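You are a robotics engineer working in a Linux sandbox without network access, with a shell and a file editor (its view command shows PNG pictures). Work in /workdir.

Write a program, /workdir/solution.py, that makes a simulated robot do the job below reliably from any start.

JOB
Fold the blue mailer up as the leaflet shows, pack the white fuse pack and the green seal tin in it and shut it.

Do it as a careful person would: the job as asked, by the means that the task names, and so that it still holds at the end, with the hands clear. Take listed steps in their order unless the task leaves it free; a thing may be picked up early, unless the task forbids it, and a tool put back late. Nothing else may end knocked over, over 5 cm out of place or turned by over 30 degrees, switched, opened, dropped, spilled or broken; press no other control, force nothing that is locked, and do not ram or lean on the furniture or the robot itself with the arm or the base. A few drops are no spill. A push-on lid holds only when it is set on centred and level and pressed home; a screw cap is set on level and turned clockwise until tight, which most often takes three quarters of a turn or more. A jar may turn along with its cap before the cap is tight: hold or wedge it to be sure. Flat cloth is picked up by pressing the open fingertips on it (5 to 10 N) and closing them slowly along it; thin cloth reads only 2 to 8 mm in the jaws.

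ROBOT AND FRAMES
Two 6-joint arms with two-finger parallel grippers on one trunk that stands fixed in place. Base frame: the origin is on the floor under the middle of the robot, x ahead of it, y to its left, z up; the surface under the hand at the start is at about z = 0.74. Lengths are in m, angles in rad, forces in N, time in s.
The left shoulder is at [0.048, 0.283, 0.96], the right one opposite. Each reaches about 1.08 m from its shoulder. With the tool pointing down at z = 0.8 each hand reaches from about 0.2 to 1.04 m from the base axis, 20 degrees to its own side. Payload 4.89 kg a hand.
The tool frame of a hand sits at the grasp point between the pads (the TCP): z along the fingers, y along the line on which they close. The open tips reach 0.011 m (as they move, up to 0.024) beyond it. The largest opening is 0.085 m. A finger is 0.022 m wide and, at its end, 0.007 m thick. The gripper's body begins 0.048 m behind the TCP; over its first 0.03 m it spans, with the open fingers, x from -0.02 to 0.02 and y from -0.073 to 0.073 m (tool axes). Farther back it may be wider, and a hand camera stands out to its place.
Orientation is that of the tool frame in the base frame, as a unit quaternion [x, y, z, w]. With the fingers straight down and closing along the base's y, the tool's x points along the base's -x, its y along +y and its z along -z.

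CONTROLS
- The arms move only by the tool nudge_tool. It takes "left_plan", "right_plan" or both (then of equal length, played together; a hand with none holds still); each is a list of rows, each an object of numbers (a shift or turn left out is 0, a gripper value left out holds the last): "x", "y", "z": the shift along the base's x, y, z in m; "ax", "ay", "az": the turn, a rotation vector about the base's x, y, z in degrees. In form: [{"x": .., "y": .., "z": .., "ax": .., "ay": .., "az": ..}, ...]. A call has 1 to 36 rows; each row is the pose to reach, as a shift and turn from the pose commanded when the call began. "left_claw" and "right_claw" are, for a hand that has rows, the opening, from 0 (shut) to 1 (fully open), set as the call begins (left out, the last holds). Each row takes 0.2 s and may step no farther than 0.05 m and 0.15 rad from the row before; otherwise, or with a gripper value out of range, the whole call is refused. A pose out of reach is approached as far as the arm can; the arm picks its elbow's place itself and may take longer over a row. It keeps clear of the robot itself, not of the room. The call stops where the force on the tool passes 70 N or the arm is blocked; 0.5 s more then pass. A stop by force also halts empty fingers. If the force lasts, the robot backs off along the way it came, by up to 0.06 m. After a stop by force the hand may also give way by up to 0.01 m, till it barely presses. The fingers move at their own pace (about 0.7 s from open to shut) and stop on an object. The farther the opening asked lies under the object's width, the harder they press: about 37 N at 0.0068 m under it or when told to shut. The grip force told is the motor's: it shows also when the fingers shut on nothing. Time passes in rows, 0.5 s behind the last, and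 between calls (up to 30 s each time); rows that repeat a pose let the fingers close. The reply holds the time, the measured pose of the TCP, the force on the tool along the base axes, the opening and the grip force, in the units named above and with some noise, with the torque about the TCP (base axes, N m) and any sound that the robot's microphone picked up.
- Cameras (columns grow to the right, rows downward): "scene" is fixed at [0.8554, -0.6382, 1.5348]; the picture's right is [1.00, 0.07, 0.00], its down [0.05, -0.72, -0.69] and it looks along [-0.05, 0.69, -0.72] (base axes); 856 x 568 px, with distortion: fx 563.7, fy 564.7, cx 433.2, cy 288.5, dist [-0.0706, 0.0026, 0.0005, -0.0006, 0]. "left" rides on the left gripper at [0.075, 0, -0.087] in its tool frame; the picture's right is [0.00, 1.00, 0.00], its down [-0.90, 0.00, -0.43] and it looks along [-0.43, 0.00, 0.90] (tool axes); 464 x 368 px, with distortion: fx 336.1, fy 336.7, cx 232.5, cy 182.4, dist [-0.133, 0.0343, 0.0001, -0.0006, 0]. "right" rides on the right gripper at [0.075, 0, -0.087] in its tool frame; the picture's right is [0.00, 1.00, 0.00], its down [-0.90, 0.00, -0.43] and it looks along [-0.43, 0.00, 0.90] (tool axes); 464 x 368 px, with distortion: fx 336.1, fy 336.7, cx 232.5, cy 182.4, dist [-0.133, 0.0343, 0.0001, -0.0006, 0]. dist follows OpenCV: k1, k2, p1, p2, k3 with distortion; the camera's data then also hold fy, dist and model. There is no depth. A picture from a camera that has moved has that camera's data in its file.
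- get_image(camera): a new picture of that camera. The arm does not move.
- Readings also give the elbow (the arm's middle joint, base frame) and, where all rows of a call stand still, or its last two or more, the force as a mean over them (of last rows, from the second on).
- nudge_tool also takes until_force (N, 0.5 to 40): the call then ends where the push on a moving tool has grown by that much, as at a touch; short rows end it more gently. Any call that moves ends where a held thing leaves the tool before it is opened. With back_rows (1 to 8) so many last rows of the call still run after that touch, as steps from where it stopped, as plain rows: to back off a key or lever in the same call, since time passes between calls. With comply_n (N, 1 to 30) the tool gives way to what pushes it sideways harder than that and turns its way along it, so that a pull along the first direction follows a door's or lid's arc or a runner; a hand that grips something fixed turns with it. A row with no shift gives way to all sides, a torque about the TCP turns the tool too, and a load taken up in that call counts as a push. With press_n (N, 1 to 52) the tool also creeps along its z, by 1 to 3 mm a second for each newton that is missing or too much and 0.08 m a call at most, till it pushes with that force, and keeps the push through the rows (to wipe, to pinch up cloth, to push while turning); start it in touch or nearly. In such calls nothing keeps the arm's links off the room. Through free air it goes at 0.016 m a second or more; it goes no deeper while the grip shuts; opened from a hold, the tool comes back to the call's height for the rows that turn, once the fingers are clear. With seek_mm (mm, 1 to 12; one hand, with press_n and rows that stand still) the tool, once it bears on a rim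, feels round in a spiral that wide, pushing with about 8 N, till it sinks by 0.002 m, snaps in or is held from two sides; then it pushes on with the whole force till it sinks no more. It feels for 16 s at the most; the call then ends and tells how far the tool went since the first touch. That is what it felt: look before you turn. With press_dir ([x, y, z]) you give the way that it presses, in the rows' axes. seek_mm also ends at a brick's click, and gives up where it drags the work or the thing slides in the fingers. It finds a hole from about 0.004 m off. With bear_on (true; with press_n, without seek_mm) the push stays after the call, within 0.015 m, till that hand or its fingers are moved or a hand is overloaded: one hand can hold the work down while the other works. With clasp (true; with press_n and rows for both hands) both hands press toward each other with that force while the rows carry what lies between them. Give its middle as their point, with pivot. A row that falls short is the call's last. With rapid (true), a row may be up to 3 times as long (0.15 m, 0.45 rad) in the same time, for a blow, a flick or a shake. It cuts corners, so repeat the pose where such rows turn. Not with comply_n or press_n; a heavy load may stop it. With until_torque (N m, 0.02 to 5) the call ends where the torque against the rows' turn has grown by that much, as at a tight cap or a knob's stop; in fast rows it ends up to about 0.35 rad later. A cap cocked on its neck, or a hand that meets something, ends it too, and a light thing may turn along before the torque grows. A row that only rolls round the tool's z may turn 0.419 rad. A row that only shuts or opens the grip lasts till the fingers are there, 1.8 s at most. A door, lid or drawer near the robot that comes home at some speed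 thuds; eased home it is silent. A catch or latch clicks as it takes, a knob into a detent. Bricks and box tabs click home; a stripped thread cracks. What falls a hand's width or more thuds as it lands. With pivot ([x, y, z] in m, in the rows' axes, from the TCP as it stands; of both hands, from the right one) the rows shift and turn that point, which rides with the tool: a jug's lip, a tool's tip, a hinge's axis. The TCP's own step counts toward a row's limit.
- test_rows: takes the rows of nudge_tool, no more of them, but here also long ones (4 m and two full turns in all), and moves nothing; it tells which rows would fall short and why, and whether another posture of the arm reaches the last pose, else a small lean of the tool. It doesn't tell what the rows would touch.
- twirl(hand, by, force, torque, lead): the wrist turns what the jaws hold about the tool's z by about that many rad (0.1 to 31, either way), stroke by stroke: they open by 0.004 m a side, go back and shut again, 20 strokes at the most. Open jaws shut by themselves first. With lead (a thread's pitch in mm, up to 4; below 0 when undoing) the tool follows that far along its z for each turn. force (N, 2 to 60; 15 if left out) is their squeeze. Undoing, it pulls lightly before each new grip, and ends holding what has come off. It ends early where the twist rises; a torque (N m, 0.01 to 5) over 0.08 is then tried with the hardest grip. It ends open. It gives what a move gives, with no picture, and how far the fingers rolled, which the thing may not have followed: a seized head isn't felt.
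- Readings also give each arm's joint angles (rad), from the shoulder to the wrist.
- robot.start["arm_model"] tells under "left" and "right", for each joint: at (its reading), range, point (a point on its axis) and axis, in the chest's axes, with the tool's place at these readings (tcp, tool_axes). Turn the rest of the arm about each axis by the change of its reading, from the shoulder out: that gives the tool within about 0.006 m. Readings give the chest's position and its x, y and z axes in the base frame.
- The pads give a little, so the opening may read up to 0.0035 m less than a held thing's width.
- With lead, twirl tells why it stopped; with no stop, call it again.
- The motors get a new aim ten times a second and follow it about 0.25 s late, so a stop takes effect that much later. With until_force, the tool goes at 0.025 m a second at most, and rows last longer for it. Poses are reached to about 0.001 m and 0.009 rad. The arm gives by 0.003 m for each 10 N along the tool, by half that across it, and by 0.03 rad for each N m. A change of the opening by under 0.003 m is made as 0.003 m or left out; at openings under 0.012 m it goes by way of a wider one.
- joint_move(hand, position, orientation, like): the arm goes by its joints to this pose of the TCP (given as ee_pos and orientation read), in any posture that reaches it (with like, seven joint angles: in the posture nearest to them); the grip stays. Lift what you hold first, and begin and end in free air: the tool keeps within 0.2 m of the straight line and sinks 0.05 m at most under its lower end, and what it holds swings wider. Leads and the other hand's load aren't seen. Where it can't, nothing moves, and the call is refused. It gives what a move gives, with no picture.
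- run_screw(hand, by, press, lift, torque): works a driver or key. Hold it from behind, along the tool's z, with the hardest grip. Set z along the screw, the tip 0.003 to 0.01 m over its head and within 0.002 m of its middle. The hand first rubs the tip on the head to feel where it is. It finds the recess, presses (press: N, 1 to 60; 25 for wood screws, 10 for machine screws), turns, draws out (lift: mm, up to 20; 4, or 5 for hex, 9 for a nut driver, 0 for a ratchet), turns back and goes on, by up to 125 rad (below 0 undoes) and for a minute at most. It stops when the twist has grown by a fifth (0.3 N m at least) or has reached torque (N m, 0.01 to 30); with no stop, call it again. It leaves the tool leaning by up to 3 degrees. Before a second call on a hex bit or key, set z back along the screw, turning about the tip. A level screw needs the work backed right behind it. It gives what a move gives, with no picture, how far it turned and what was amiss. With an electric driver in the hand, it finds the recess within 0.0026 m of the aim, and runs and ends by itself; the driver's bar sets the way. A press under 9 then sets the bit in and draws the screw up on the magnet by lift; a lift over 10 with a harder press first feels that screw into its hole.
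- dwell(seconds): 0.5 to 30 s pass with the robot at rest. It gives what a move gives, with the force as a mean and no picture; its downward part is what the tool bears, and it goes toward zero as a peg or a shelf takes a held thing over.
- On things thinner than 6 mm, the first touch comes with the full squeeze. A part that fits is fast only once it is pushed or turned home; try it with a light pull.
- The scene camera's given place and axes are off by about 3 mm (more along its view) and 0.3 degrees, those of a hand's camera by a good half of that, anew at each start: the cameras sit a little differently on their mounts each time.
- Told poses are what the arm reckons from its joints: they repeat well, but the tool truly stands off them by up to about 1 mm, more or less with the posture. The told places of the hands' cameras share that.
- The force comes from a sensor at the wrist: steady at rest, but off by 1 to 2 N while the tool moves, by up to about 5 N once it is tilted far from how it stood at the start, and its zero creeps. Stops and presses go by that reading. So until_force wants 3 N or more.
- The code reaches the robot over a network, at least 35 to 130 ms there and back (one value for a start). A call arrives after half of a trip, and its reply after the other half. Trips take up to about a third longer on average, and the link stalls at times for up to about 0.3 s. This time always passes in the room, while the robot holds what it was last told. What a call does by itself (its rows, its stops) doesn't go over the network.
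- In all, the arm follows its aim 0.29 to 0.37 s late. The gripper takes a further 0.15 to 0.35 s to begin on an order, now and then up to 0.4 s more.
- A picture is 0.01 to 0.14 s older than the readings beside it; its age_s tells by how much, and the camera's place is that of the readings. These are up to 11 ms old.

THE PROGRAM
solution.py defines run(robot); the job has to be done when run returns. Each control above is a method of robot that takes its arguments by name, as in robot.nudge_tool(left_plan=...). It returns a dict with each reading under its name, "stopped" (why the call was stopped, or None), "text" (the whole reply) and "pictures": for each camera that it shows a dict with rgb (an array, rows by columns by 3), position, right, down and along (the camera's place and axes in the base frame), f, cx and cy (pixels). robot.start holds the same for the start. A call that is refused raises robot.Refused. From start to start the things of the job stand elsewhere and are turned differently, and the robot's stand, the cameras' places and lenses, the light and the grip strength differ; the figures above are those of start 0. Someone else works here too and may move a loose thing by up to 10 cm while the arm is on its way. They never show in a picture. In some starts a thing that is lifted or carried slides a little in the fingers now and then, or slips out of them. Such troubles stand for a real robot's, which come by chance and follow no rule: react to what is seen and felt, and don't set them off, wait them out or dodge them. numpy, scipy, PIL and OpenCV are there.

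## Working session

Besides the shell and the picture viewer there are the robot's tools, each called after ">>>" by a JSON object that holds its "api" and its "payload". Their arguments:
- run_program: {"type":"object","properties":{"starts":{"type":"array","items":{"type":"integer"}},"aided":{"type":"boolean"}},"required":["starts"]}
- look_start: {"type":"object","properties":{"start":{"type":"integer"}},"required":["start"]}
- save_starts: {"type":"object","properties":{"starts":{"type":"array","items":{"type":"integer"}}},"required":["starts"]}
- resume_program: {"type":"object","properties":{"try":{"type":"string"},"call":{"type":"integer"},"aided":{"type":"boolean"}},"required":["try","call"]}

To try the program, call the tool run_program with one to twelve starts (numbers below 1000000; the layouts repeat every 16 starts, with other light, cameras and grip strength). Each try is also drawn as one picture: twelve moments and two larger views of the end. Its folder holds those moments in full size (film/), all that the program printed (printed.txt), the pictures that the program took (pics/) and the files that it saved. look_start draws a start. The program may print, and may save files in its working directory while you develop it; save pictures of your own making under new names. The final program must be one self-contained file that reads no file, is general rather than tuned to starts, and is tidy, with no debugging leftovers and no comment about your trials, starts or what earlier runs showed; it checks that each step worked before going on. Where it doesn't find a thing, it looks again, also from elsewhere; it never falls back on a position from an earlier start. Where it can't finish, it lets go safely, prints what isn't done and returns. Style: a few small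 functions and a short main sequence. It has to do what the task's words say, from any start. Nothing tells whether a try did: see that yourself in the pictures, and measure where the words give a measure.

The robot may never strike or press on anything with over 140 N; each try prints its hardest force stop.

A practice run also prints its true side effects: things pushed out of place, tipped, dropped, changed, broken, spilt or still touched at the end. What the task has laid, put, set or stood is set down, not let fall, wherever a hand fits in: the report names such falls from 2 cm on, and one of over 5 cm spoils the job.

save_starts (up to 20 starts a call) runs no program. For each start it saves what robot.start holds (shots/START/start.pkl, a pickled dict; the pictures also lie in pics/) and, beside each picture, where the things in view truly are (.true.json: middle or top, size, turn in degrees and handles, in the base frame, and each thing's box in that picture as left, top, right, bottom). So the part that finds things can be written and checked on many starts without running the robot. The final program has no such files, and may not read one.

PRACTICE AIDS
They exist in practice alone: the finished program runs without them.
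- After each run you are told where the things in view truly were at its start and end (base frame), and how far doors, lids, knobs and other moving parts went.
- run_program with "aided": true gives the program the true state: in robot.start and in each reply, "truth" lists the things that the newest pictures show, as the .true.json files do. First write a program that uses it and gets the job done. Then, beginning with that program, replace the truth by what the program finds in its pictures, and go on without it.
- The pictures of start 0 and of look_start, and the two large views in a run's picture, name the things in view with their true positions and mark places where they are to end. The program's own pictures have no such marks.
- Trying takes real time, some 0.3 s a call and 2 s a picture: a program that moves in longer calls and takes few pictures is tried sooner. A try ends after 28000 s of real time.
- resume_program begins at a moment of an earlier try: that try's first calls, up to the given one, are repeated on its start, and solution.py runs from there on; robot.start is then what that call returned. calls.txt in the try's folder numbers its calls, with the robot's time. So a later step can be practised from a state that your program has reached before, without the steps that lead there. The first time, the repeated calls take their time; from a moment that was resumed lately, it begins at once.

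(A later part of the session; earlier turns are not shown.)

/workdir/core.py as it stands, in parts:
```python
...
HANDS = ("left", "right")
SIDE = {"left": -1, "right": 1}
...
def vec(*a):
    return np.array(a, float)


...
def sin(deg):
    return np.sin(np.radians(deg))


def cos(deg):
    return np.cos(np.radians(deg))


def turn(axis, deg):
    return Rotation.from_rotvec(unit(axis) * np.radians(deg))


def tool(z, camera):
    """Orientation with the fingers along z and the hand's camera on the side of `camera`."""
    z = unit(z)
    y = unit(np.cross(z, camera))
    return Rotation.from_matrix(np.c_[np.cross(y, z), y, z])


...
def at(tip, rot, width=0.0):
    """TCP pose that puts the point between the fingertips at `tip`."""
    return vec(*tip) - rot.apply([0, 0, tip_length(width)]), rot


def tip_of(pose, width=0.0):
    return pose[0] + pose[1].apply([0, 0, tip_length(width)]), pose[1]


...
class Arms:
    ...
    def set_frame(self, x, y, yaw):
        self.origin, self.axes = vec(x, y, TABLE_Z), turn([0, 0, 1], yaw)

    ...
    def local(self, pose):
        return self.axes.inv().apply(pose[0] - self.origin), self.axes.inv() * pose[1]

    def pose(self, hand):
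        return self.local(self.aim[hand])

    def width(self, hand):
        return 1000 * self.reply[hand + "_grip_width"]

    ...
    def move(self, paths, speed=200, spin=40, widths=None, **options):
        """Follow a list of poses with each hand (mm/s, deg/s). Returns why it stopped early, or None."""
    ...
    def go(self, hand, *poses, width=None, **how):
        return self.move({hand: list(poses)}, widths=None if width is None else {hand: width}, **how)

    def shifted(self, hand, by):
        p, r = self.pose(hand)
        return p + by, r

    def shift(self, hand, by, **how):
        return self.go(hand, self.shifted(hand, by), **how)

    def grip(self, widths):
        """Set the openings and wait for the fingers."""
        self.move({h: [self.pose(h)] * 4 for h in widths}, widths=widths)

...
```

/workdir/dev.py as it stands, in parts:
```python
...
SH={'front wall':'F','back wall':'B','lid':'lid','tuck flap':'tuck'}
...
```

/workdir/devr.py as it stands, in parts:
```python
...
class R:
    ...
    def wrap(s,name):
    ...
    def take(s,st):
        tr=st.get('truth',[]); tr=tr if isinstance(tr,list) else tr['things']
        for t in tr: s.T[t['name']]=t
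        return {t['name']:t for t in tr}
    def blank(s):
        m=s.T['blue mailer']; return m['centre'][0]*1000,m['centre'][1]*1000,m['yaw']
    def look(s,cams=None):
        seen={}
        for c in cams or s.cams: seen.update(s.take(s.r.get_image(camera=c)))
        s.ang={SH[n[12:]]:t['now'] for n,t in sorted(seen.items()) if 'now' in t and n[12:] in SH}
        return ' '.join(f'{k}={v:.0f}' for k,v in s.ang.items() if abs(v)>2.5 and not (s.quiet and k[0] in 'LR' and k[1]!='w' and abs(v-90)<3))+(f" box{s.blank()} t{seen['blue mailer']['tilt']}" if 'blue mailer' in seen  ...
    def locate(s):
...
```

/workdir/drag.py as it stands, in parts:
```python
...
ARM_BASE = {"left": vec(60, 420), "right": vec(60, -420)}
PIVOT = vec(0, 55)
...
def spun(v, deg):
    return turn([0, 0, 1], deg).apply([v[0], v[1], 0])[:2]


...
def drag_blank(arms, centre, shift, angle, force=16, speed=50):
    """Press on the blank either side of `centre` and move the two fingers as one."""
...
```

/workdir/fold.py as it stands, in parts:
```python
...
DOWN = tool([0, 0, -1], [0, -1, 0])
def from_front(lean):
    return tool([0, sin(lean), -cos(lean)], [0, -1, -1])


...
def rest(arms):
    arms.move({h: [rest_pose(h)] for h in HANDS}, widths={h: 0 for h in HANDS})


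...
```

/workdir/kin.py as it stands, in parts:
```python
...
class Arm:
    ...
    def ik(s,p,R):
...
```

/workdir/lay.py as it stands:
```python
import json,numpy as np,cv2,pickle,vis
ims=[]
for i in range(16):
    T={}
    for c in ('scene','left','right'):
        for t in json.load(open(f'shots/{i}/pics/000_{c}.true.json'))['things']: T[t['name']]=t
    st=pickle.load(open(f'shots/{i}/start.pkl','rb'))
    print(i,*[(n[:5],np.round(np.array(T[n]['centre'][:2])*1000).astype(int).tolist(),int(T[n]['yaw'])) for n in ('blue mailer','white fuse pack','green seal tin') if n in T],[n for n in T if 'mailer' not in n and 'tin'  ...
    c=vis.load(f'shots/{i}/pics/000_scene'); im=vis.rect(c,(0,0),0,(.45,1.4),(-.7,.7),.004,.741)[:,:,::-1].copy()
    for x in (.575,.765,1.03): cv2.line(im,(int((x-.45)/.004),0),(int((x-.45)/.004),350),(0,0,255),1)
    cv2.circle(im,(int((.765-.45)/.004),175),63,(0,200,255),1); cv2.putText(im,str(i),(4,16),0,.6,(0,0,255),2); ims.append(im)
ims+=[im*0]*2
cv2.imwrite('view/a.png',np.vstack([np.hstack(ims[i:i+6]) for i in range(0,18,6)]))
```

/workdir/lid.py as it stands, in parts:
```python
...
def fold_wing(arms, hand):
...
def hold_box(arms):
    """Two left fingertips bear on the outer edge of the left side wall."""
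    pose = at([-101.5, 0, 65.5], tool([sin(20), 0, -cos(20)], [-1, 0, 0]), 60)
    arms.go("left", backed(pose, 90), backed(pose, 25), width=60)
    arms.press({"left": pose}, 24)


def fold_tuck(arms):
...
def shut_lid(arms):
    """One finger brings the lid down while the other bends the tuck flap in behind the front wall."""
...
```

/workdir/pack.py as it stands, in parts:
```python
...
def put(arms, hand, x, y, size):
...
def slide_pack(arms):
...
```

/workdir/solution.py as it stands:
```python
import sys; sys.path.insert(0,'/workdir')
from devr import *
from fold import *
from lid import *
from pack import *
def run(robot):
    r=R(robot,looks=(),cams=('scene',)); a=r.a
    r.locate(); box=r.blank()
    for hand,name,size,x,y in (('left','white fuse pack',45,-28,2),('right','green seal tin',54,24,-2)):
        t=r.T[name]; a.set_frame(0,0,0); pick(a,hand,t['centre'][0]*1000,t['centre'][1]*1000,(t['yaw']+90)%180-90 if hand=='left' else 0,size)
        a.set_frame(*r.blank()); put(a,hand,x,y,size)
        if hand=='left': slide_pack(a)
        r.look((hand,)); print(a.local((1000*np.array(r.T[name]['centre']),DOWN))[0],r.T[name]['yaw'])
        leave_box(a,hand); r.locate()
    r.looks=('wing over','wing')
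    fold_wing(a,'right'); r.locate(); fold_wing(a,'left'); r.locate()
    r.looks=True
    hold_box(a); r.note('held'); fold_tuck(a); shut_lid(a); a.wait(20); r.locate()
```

```bash
cd /workdir; python3 lay.py; sed -n 60,140p sim.py; cat kin.py
```

```text
0 ('blue ', [848, 99], 125) ('white', [860, 373], 157) ('green', [828, -282], -148) [] [ 0.   -0.    0.96] [0.57 0.24 1.04] [ 0.66 -0.27  0.99]
1 ('blue ', [876, -17], 71) ('white', [774, 336], 82) ('green', [655, -207], 48) [] [-0.    0.    0.96] [0.67 0.32 0.98] [ 0.55 -0.24  0.99]
2 ('blue ', [760, 46], -66) ('white', [774, 350], 48) ('green', [800, -289], 148) [] [ 0.   -0.    0.96] [0.58 0.35 1.02] [ 0.57 -0.21  1.02]
3 ('blue ', [762, -128], -49) ('white', [778, 302], 98) ('green', [804, -399], -124) [] [0.   0.   0.96] [0.53 0.19 1.07] [ 0.6  -0.36  1.08]
4 ('blue ', [727, 85], -105) ('white', [962, 362], -3) ('green', [719, -257], 127) [] [-0.   -0.    0.96] [0.68 0.35 1.02] [ 0.55 -0.12  0.99]
5 ('blue ', [772, -91], -108) ('white', [659, 230], -142) ('green', [697, -495], 142) [] [-0.   -0.    0.96] [0.62 0.12 1.  ] [ 0.53 -0.26  1.01]
6 ('blue ', [814, -127], 140) ('white', [825, 283], 8) ('green', [652, -491], 42) [] [-0.   -0.    0.96] [0.62 0.16 0.98] [ 0.68 -0.39  1.  ]
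7 ('blue ', [742, 28], -112) ('white', [817, 351], -121) ('green', [814, -238], 40) [] [-0.   -0.    0.96] [0.6  0.35 0.98] [ 0.61 -0.23  0.97]
8 ('blue ', [757, -9], -127) ('white', [910, 285], 46) ('green', [906, -343], -154) [] [0.   0.   0.96] [0.55 0.27 1.07] [ 0.59 -0.2   1.08]
9 ('blue ', [868, -32], 127) ('white', [705, 282], 61) ('green', [825, -389], 158) [] [-0.   -0.    0.96] [0.54 0.15 1.  ] [ 0.64 -0.3   1.02]
10 ('blue ', [772, -47], -142) ('white', [913, 344], 168) ('green', [653, -330], -129) [] [0.   0.   0.96] [0.71 0.25 0.98] [ 0.58 -0.22  1.02]
11 ('blue ', [745, 27], -107) ('white', [696, 272], 47) ('green', [741, -287], 43) [] [0.   0.   0.96] [0.64 0.23 1.05] [ 0.72 -0.24  0.98]
12 ('blue ', [732, 22], -105) ('white', [683, 366], 163) ('green', [833, -379], 125) [] [ 0.   -0.    0.96] [0.68 0.36 1.03] [ 0.62 -0.26  1.04]
13 ('blue ', [750, -7], -93) ('white', [749, 314], 180) ('green', [734, -315], -176) [] [-0.    0.    0.96] [0.65 0.32 0.99] [ 0.51 -0.23  1.04]
14 ('blue ', [791, -71], 27) ('white', [986, 371], -4) ('green', [720, -294], 106) [] [-0.    0.    0.96] [0.39 0.6  1.08] [ 0.68 -0.32  1.02]
15 ('blue ', [719, 39], -97) ('white', [934, 320], 29) ('green', [795, -352], 110) [] [0.   0.   0.96] [0.38 0.62 1.06] [ 0.58 -0.25  1.01]
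    def angles(s): return dict(zip(s.N,np.degrees(s.d.qpos[s.qa])))
    def tick(s,tg):
        m,d=s.m,s.d; th=np.degrees(d.qpos[s.qa])
        s.mx=np.maximum(s.mx,th); el=(th-s.rest)/np.maximum(s.mx-s.rest,1)
        s.sets+=np.where(el>.6,(np.maximum(.075*th,s.sets)-s.sets)*.01/4,0)
        s.rest=np.maximum(0,.50*s.mx-9)+s.sets; k=s.Ty*.85/np.radians(s.mx-np.maximum(0,.50*s.mx-9))
        for i,n in enumerate(s.N):
            j=m.joint(n).id; m.jnt_stiffness[j]=k[i]; m.qpos_spring[s.qa[i]]=np.radians(s.rest[i])
        Rb=d.body('base').xmat.reshape(3,3); pb=d.body('base').xpos
        for S,g in (('R',1),('L',-1)):
            b=d.body(S+'i'); tp=b.xpos+b.xmat.reshape(3,3)@[g*.2285,0,0]; l=Rb.T@(tp-pb)
            if abs(l[0]*g-.0913)<.002 and l[2]<.006: s.latched.add(S)
            if S in s.latched:
                for n in 'oti': j=m.joint(S+n).id; m.jnt_stiffness[j]=5; m.qpos_spring[m.jnt_qposadr[j]]=np.pi/2
        for h in 'lr':
            b=d.body(h); p,R=tg[h]; F=3000*(p-b.xpos); s.F[h]=-F
            d.xfrc_applied[b.id]=np.r_[F,60*Rot.from_matrix(R.as_matrix()@b.xmat.reshape(3,3).T).as_rotvec()]
            s.aim[h]+=np.clip(s.claw[h]-s.aim[h],-.0012,.0012); w=s.width(h); tz=tipz(max(w,0))
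            for k,g in (('+',1),('-',-1)):
                j=m.joint(h+k); q=d.qpos[j.qposadr[0]]; m.jnt_stiffness[j.id]=12000
                m.qpos_spring[j.qposadr[0]]=q+np.clip(s.aim[h]/2-q-(.0016 if s.aim[h]<1e-4 and q>.0005 else 0),-.003,.003); m.body(h+k).pos[2]=tz
                for n,a,b2 in (('link',(w/2+.025,tz-.047),(.057+w*.095,-.063-w*.28)),('ilink',(w/2+.009,tz-.052),(.0127,-.082))):
                    G=m.geom(f'{h}.{n}{k}'); G.pos[:]=[0,g*(a[0]+b2[0])/2,(a[1]+b2[1])/2]; t=np.arctan2(-g*(a[0]-b2[0]),a[1]-b2[1]); G.quat[:]=[np.cos(t/2),np.sin(t/2),0,0]
        mj.mj_step(m,d,5)
    def width(s,h): return sum(s.d.qpos[s.m.joint(h+k).qposadr[0]] for k in '+-')
    def note(s):
        f=np.zeros(6); tot={}
        for i in range(s.d.ncon):
            c=s.d.contact[i]; a,b=sorted([s.m.geom(c.geom1).name,s.m.geom(c.geom2).name],key=lambda n:'.' not in n)
            if '.' not in a and 'table' in (a,b): continue
            mj.mj_contactForce(s.m,s.d,i,f); tot[a+'|'+b]=tot.get(a+'|'+b,0)+f[0]
        for k,v in tot.items():
            if v>.15: s.hits[k]=max(s.hits.get(k,0),v)
    def run(s,T,new):
        n=int(round(T/.01)); old=dict(s.cmd); rv={h:(new[h][1]*old[h][1].inv()).as_rotvec() for h in new}
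        for i in range(1,n+1):
            tg=dict(old)
            for h in new: tg[h]=(old[h][0]+(new[h][0]-old[h][0])*i/n,Rot.from_rotvec(rv[h]*i/n)*old[h][1])
            s.tick(tg)
            if i%10==0: s.note()
        s.cmd.update(new)
        for h in new:
            e=s.arm[h].ik(new[h][0],new[h][1].as_matrix())
            if e>.001: s.warn['reach '+h]=(round(e*1000),np.round(s.arm[h].q,2).tolist())
            if abs(s.arm[h].q[5])>2.75: s.warn['q6 '+h]=round(s.arm[h].q[5],2)
            if abs(np.sin(s.arm[h].q[4]))<.25: s.warn['wrist '+h]=np.round(s.arm[h].q,2).tolist()
        if new:
            C={h:s.arm[h].caps() for h in 'lr'}
            g=min(segd(a,b,c,e)-r-q for a,b,r in C['l'] for c,e,q in C['r'])
            if g<.015: s.warn['arms']=min(s.warn.get('arms',99),round(g*1000))
            for h in 'lr':
                z=min(p[2]-r-.74 for a,b,r in C[h][1:] for p in (a,b) if p[0]>.52) if any(p[0]>.52 for a,b,r in C[h][1:] for p in (a,b)) else 1
                if z<.03: s.warn['low '+h]=min(s.warn.get('low '+h,99),round(z*1000))
    def reply(s,stop):
        o={'stopped':stop,'text':'','clock':s.d.time,'pictures':{}}
        for h,n in (('l','left'),('r','right')):
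            b=s.d.body(h); o[n+'_ee_pos']=b.xpos.copy(); o[n+'_orientation']=np.roll(b.xquat,-1); o[n+'_contact_force']=s.F[h]; o[n+'_grip_width']=s.width(h)
            o[n+'_joint angles']=np.insert(s.arm[h].q,2,0)
        return o
    def nudge_tool(s,until_force=None,**kw):
        P={n[0]:kw[n+'_plan'] for n in ('left','right') if n+'_plan' in kw}; base=dict(s.cmd); F0=dict(s.F); stop=None
        for n in ('left','right'):
            if n+'_claw' in kw: s.claw[n[0]]=kw[n+'_claw']*.085
        for i in range(len(list(P.values())[0])):
            new={h:(base[h][0]+[P[h][i].get(k,0) for k in 'xyz'],Rot.from_rotvec([P[h][i].get(k,0) for k in ('ax','ay','az')],degrees=True)*base[h][1]) for h in P}
            for h in P: assert np.linalg.norm(new[h][0]-s.cmd[h][0])<.0501 and (new[h][1]*s.cmd[h][1].inv()).magnitude()<.42
            s.run(.2,new)
            if until_force and any(np.linalg.norm(s.F[h]-F0[h])>until_force for h in P): stop='the force on the tool changed by as much as was asked'
            if any(np.linalg.norm(s.F[h])>70 for h in 'lr'): stop='the force on the tool passed its limit'
            if stop:
                for h in P: b=s.d.body(h); s.cmd[h]=(b.xpos.copy(),Rot.from_quat(np.roll(b.xquat,-1)))
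                break
        s.run(.5,{}); return s.reply(stop)
    def dwell(s,seconds): s.run(seconds,{}); return s.reply(None)
    def box(s):
        b=s.d.body('base'); R=b.xmat.reshape(3,3); return b.xpos.copy(),np.degrees(np.arctan2(R[1,0],R[0,0])),np.degrees(np.arccos(min(1,R[2,2])))
    def render(s,az,el,half=.2,n=300,cen=None):
        from scipy.spatial import ConvexHull
        m,d=s.m,s.d; cen=s.box()[0]+[.02,0,.07] if cen is None else cen; a,e=np.radians([az,el]); v=np.array([np.cos(a)*np.cos(e),np.sin(a)*np.cos(e),-np.sin(e)])
        r=np.array([np.sin(a),-np.cos(a),0]); M=np.array([r,np.cross(v,r),v]); k=n/2/half
        Z=np.full((n,n),1e9); G=np.full((n,n),-1); im=np.ones((n,n,3)); U,V=np.meshgrid(np.arange(n),np.arange(n))
import numpy as np, pickle
from scipy.spatial.transform import Rotation as Rot
ST=pickle.load(open('/workdir/shots/0/start.pkl','rb')); AM=ST['arm_model']; J=[0,1,3,4,5,6]
def rod(a,t):
    K=np.array([[0,-a[2],a[1]],[a[2],0,-a[0]],[-a[1],a[0],0]]); return np.eye(3)+np.sin(t)*K+(1-np.cos(t))*K@K
class Arm:
    def __init__(s,h):
        m=AM[h]; s.at=np.array(m['at'])[J]; s.rng=np.array(m['range'])[J]
        s.P=np.array(m['point'])[J]+[0,0,.96]; s.A=np.array(m['axis'])[J]; s.A/=np.linalg.norm(s.A,axis=1)[:,None]
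        s.tcp=np.array(m['tcp'])+[0,0,.96]; s.R=Rot.from_matrix(np.array(m['tool_axes']).T).as_matrix(); s.q=s.at.copy()
    def fk(s,q):
        R=np.eye(3); t=np.zeros(3); P=[];A=[]
        for i in range(6):
            P.append(R@s.P[i]+t); A.append(R@s.A[i]); r=rod(s.A[i],q[i]-s.at[i])
            t=t+R@(s.P[i]-r@s.P[i]); R=R@r
        return R@s.tcp+t,R@s.R,np.array(P),np.array(A)
    def ik(s,p,R):
        q=s.q.copy()
        for it in range(30):
            p0,R0,P,A=s.fk(q); e=np.r_[p-p0,0.3*Rot.from_matrix(R@R0.T).as_rotvec()]
            if np.linalg.norm(e)<1e-4: break
            Jm=np.c_[np.cross(A,p0-P),0.3*A].T
            dq=Jm.T@np.linalg.solve(Jm@Jm.T+1e-5*np.eye(6),e); dq*=min(1,.3/np.abs(dq).max())
            q=np.clip(q+dq,s.rng[:,0],s.rng[:,1])
        s.q=q; return np.linalg.norm(e)
    def caps(s):
        p,R,P,A=s.fk(s.q); z=R[:,2]; w=p-.242*z; u=(P[3]-P[4]); u/=np.linalg.norm(u)
        return [(p-.11*z,w-.025*z,.042),(w,P[4]+A[4]*np.sign(A[4]@(P[4]-w))*.02,.045),(P[4],P[3],.045),(P[3],P[2],.042)]
def segd(a,b,c,d):
    t=np.linspace(0,1,12)[:,None]; X=a+(b-a)*t; v=d-c; k=np.clip((X-c)@v/(v@v),0,1)[:,None]
    return np.linalg.norm(X-c-k*v,axis=1).min()
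```

View /workdir/view/a.png

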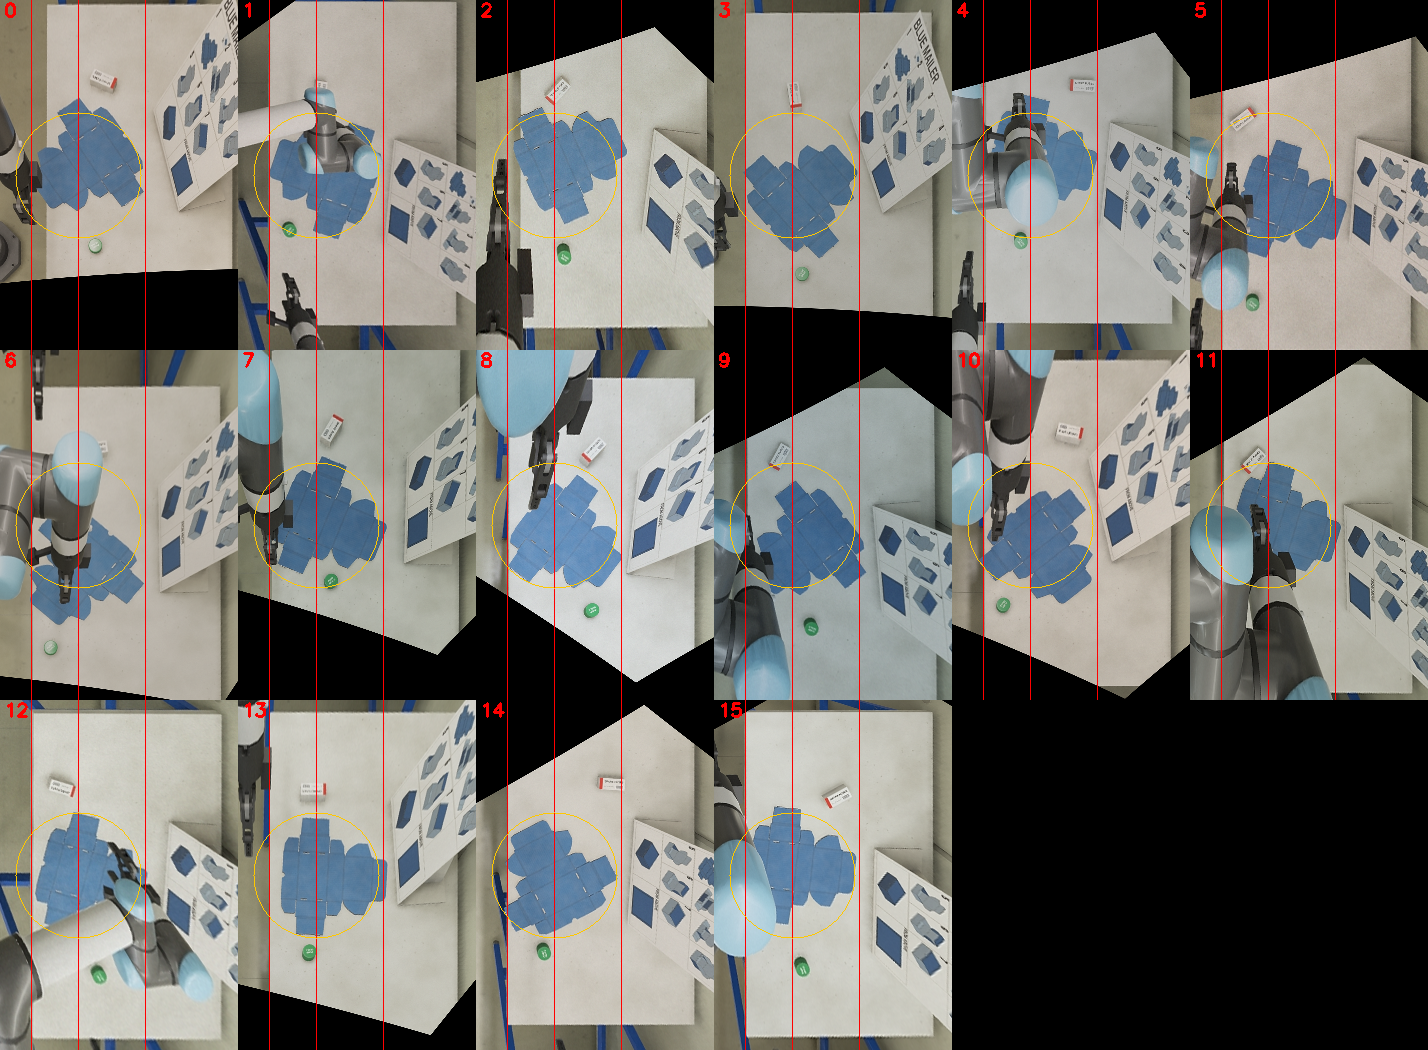

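```bash
cd /workdir; ls runs/031_start13/pics | head; cat runs/031_start13/pics/001_*.json | head -c 900; echo; tail -25 runs/031_start13/printed.txt; tail -5 runs/031_start13/calls.txt; cat runs/020_start1/solution.py; cat runs/020_start1/printed.txt | head -40
```

```text
235_scene.json
235_scene.png
250_left.json
250_left.png
252_scene.json
252_scene.png
262_right.json
262_right.png
265_scene.json
265_scene.png

42 wing l[1 1 0] r[0 0 0] B=89 F=89 Li=86 Lt=94 Ri=86 Rw=87 box(674.0, 0.0, -89.0) t0
# 43 B=89 F=89 Li=86 Lt=94 Ri=86 Rw=87 box(674.0, 0.0, -89.0) t0
48 lid held l[1 2 1] r[1 0 0] 
50 wing 90 l[-1  3  1] r[ 2 -1  0] 
51 wing over l[-1  2  2] r[2 1 0] B=89 F=90 Li=86 Lw=150 Lt=94 Ri=87 Rw=87 box(674.0, -1.0, -89.0) t0
57 wing l[0 0 0] r[1 1 0] B=90 F=90 Li=86 Lw=87 Lt=93 Ri=87 Rw=87 box(674.0, 0.0, -89.0) t0
# 58 B=90 F=90 Li=86 Lw=87 Lt=93 Ri=87 Rw=87 box(674.0, 0.0, -89.0) t0
64 held l[ 0 -1 22] r[ 0  1 -1] B=90 F=90 Li=86 Lw=87 Lt=93 Ri=87 Rw=87 box(674.0, 0.0, -89.0) t0
69 tuck taken l[ 0 -1 22] r[0 1 0] B=90 F=90 Li=86 Lw=87 Lt=93 Ri=87 Rw=87 box(675.0, 0.0, -89.0) t0
71 tuck 100 l[ 0 -1 22] r[1 0 2] B=88 F=90 Li=86 Lw=87 lid=-4 Ri=87 Rw=87 tuck=98 box(676.0, 0.0, -89.0) t0
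74 lid 55 l[ 0 -1 22] r[ 5 -1  5] B=91 F=90 Li=86 lid=50 Ri=87 Rw=88 tuck=37 box(676.0, 1.0, -89.0) t0
78 tuck l[ 0  0 21] r[-1  1  0] B=90 F=90 Li=86 Lt=94 lid=24 Ri=87 Rw=87 tuck=53 box(676.0, 1.0, -89.0) t0
81 (28, 62) l[-1 -1 21] r[1 0 1] B=90 F=90 Li=86 Lt=94 lid=28 Ri=87 Rw=87 tuck=61 box(676.0, 1.0, -89.0) t0
83 (38, 70) l[-1  0 21] r[-1  0  1] B=91 F=90 Li=86 lid=37 Ri=87 Rw=87 tuck=68 box(676.0, 1.0, -89.0) t0
85 (48, 82) l[-1  0 21] r[ 0 -1  2] B=91 F=90 Li=86 lid=46 Ri=87 Rw=88 tuck=81 box(676.0, 1.0, -89.0) t0
87 (52, 98) l[-1  0 21] r[ 1 -3  3] B=90 F=90 Li=86 lid=52 Ri=87 Rw=88 tuck=95 box(676.0, 1.0, -89.0) t0
   (resumed)
90 (54, 111) l[ 0 -1 24] r[ 1 -3  2] B=90 F=90 Li=86 lid=53 Ri=87 Rw=88 tuck=106 box(677.0, 0.0, -89.0) t0
92 62 l[-1 -1 24] r[ 1 -2  2] B=90 F=90 Li=86 lid=61 Ri=87 Rw=88 tuck=106 box(677.0, 0.0, -89.0) t0
94 69 l[ 0 -1 24] r[ 2 -3  2] B=90 F=90 Li=86 lid=68 Ri=87 Rw=88 tuck=106 box(677.0, 0.0, -89.0) t0
96 74 l[ 0 -1 24] r[1 1 2] B=91 F=89 Li=86 lid=72 Rw=89 tuck=102 box(677.0, 0.0, -89.0) t0
98 shut l[-1 -1 24] r[ 0 -1  3] B=91 F=89 Li=86 Lt=93 lid=91 Rw=89 box(677.0, 0.0, -89.0) t0
   (resumed)
104 lid l[ 1  0 -1] r[0 1 0] B=91 F=89 Li=86 Lt=94 lid=91 Rw=89 box(677.0, 0.0, -89.0) t0
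# 106 B=91 F=89 Li=86 Lt=94 lid=91 Rw=89 box(677.0, 0.0, -89.0) t0
295 530.7 s nudge_tool
296 534.4 s nudge_tool
297 534.5 s get_image
298 555.0 s dwell
299 555.1 s get_image
import sys; sys.path.insert(0,'/workdir')
from devr import *
import drag
from drag import *
def run(robot):
    r=R(robot); a=r.a
    stand_by(a); r.look()
    for it,(force,speed) in enumerate(((16,50),(16,50),(25,50),(16,25),(16,50),(16,50),(16,50))):
        b=r.blank(); c=vec(*b[:2])+spun(PIVOT,b[2]); need=wrap(-90-b[2])
        goal=vec(765,0) if abs(need)>20 else vec(660,0)
        if abs(need)<1.5 and np.abs(c-goal).max()<3: break
        ang=np.clip(need/.8,-100,100) if c[0]<790 else 0; sh=(goal-c)/.8
        drag_blank(a,c,sh,ang,force,speed); r.look()
        b2=r.blank(); c2=vec(*b2[:2])+spun(PIVOT,b2[2])
        print(force,speed,'cmd',sh,round(ang),'got',c2-c,wrap(b2[2]-b[2]),b2)
7 dragged l[ 5  2 12] r[ 5 -1 11] 
16 50 cmd [-73.7  -1.1] 0 got [-64.6  -2.8] 2.0 (812.0, -18.0, 73.0)
   SOUND 16 {'heard': 'thud'}
16 dragged l[-4  5 14] r[ 5 -6 15] 
16 50 cmd [7.  2.4] -100 got [  6.  -13.8] -64.0 (774.0, -70.0, 9.0)
26 dragged l[-10   9  22] r[  7 -12  24] 
25 50 cmd [-0.5 19.6] -100 got [ 8.4 -1.4] -51.0 (737.0, -58.0, -42.0)
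35 dragged l[-7  3 15] r[ 5 -5 13] 
16 25 cmd [-11.   21.4] -60 got [-8.1  7.9] -42.0 (711.0, -15.0, -84.0)
44 dragged l[ 6  0 15] r[ 7 -2 14] 
16 50 cmd [-132.1   11.6] -8 got [-111.7    8.2] -4.0 (599.0, -3.0, -88.0)
53 dragged l[-8  1 17] r[-5 -3 17] 
16 50 cmd [7.5 1.4] -2 got [7.  1.1] -2.0 (606.0, 0.0, -90.0)cat: 'runs/031_start13/pics/001_*.json': No such file or directory
```

```bash
cd /workdir
cat > solution.py <<'E'
import sys,pickle; sys.path.insert(0,'/workdir')
from devr import *
from drag import *
from fold import *
from lid import *
from pack import *
D=[]
def snap(r,tag,cams=HANDS):
    seen={}
    for c in cams:
        o=r.r.get_image(camera=c); t=r.take(o); seen.update(t)
        D.append(dict(tag=tag,cam=c,pic=o['pictures'][c],truth=t,known=dict(r.T),n=r.n,width=None if c=='scene' else o[c+'_grip_width']))
    pickle.dump(D,open('data.pk','wb'))
    ang={SH[n[12:]]:t['now'] for n,t in sorted(seen.items()) if 'now' in t and n[12:] in SH}
    return ' '.join(f'{k}={v:.0f}' for k,v in ang.items() if abs(v)>2.5 and not (k[0] in 'LR' and k[1]!='w' and abs(v-90)<4))
def locate(r,tag):
    s=snap(r,tag); print('#',r.n,tag,s,r.blank()); r.a.set_frame(*r.blank())
def where(r,name):
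    t=r.T[name]; return t['centre'][0]*1000,t['centre'][1]*1000,t['yaw']
def fetch(r,hand,name,size):
    a=r.a; a.set_frame(0,0,0); old=None
    for z in (110,50,50,50):
        x,y,yaw=where(r,name); rad=np.degrees(np.arctan2(y-ARM_BASE[hand][1],x-60))
        heading=(yaw-rad+90)%180-90+rad if hand=='left' else 0
        if old is not None and z==50 and old[2]==50 and np.hypot(x-old[0],y-old[1])<3: break
        rot=turn([0,0,1],heading-90)*from_front(10)
        a.go(hand,at([x,y,z],rot,size),width=min(85,size+30)); snap(r,f'hover{z}',(hand,)); old=(x,y,z)
        if np.hypot(*(np.array(where(r,name)[:2])-[x,y]))>3: print('MOVED',name,z,(x,y),where(r,name))
    a.go(hand,at([x,y,6.5],rot,size),speed=60); a.grip({hand:0}); w=a.width(hand)
    a.shift(hand,[0,0,12],speed=60); snap(r,'held',(hand,)); print('grip',name,round(w,1),round(a.width(hand),1))
def run(robot):
    r=R(robot); a=r.a; fold.note=lambda t:0
    b=r.blank() if 'blue mailer' in r.T else None
    edge=635 if b and (abs(b[2]-125)<1 or abs(b[2]+66)<1) else 575
    for tag,x,lean in (('survey1',665,-15),('survey2',795,0)):
        a.move({h:[at([x,-SIDE[h]*330,350],tool([sin(lean),0,-cos(lean)],[-1,0,0]))] for h in HANDS},widths={h:85 for h in HANDS}); snap(r,tag)
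    a.set_frame(735,0,-90); rest(a); locate(r,'first')
    things=(('left','white fuse pack',45,-28,2),('right','green seal tin',54,24,-2))
    for hand,name,size,_,_ in things:
        b=r.blank(); c=vec(*b[:2])+spun(PIVOT,b[2]); g=-SIDE[hand]; y=max(400,g*c[1]+323)
        if g*where(r,name)[1]>y-15: continue
        fetch(r,hand,name,size); rot=turn([0,0,1],-90)*from_front(10)
        a.go(hand,at([edge+150,g*y,18.5],rot,size),speed=120); s=a.go(hand,at([edge+150,g*y,5],rot,size),speed=25,until_force=3)
        print('parked',tip_of(a.pose(hand),size)[0],a.width(hand)); a.grip({hand:size+26}); a.shift(hand,[0,0,100]); snap(r,'parked',(hand,))
        a.set_frame(735,0,-90); rest(a)
    for it in range(10):
        b=r.blank(); c=vec(*b[:2])+spun(PIVOT,b[2]); need=wrap(-90-b[2]); goal=vec(edge+75,0)
        if abs(need)<1.5 and abs(c[0]-goal[0])<4 and abs(c[1])<15: break
        if abs(need)>12:
            goal=vec(edge+170,0)
            if np.linalg.norm(goal-c)>30: need=0
        drag_blank(a,c,(goal-c)/.86,np.clip(need/.65,-100,100))
        a.set_frame(goal[0]-55,goal[1],-90); rest(a); locate(r,'drag')
    for f,args in ((fold_back_wall,()),(fold_front_wall,()),(fold_ears,('right',)),(fold_ears,('left',)),(right_walls,('left',)),(fold_side_wall,('left',)),(fold_side_wall,('right',)),(push_in,('right',70))):
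        f(a,*args); locate(r,f.__name__+''.join(map(str,args[:1])))
    for hand,name,size,x,y in things:
        fetch(r,hand,name,size); a.set_frame(*r.blank()); put(a,hand,x,y,size)
        if hand=='left': slide_pack(a)
        a.go(hand,a.shifted(hand,[0,-5,45]),at([x,-10,130],from_front(0)),width=None); a.grip({hand:85}); snap(r,'inside',(hand,)); print(a.local((1000*np.array(r.T[name]['centre']),DOWN))[0],r.T[name]['yaw'])
        rest(a); locate(r,'packed')
    fold_wing(a,'right'); locate(r,'wingR'); fold_wing(a,'left'); locate(r,'wingL')
    hold_box(a); fold_tuck(a); shut_lid(a); locate(r,'shut')
E
cat > t6.py <<'E'
from core import *
from kin import Arm
for h in HANDS:
    A=Arm(h)
    for x,lean in ((665,-15),(795,0)):
        p,R=at([x,-SIDE[h]*330,350],tool([sin(lean),0,-cos(lean)],[-1,0,0]))
        e=A.ik((p+[0,0,740])/1000,R.as_matrix()); print(h,round(e,4),A.q.round(2),(p+R.apply([75,0,-87])).round())
E
python3 t6.py
```

```text
left 0.0 [-0.07  0.43  1.07  1.24  1.59 -0.06] [621. 330. 477.]
left 0.0 [-0.06  0.6   0.86  1.46  1.57 -0.06] [720. 330. 461.]
right 0.0 [-0.07  0.43  1.07  1.24  1.59 -0.06] [ 621. -330.  477.]
right 0.0 [-0.06  0.6   0.86  1.46  1.57 -0.06] [ 720. -330.  461.]
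```

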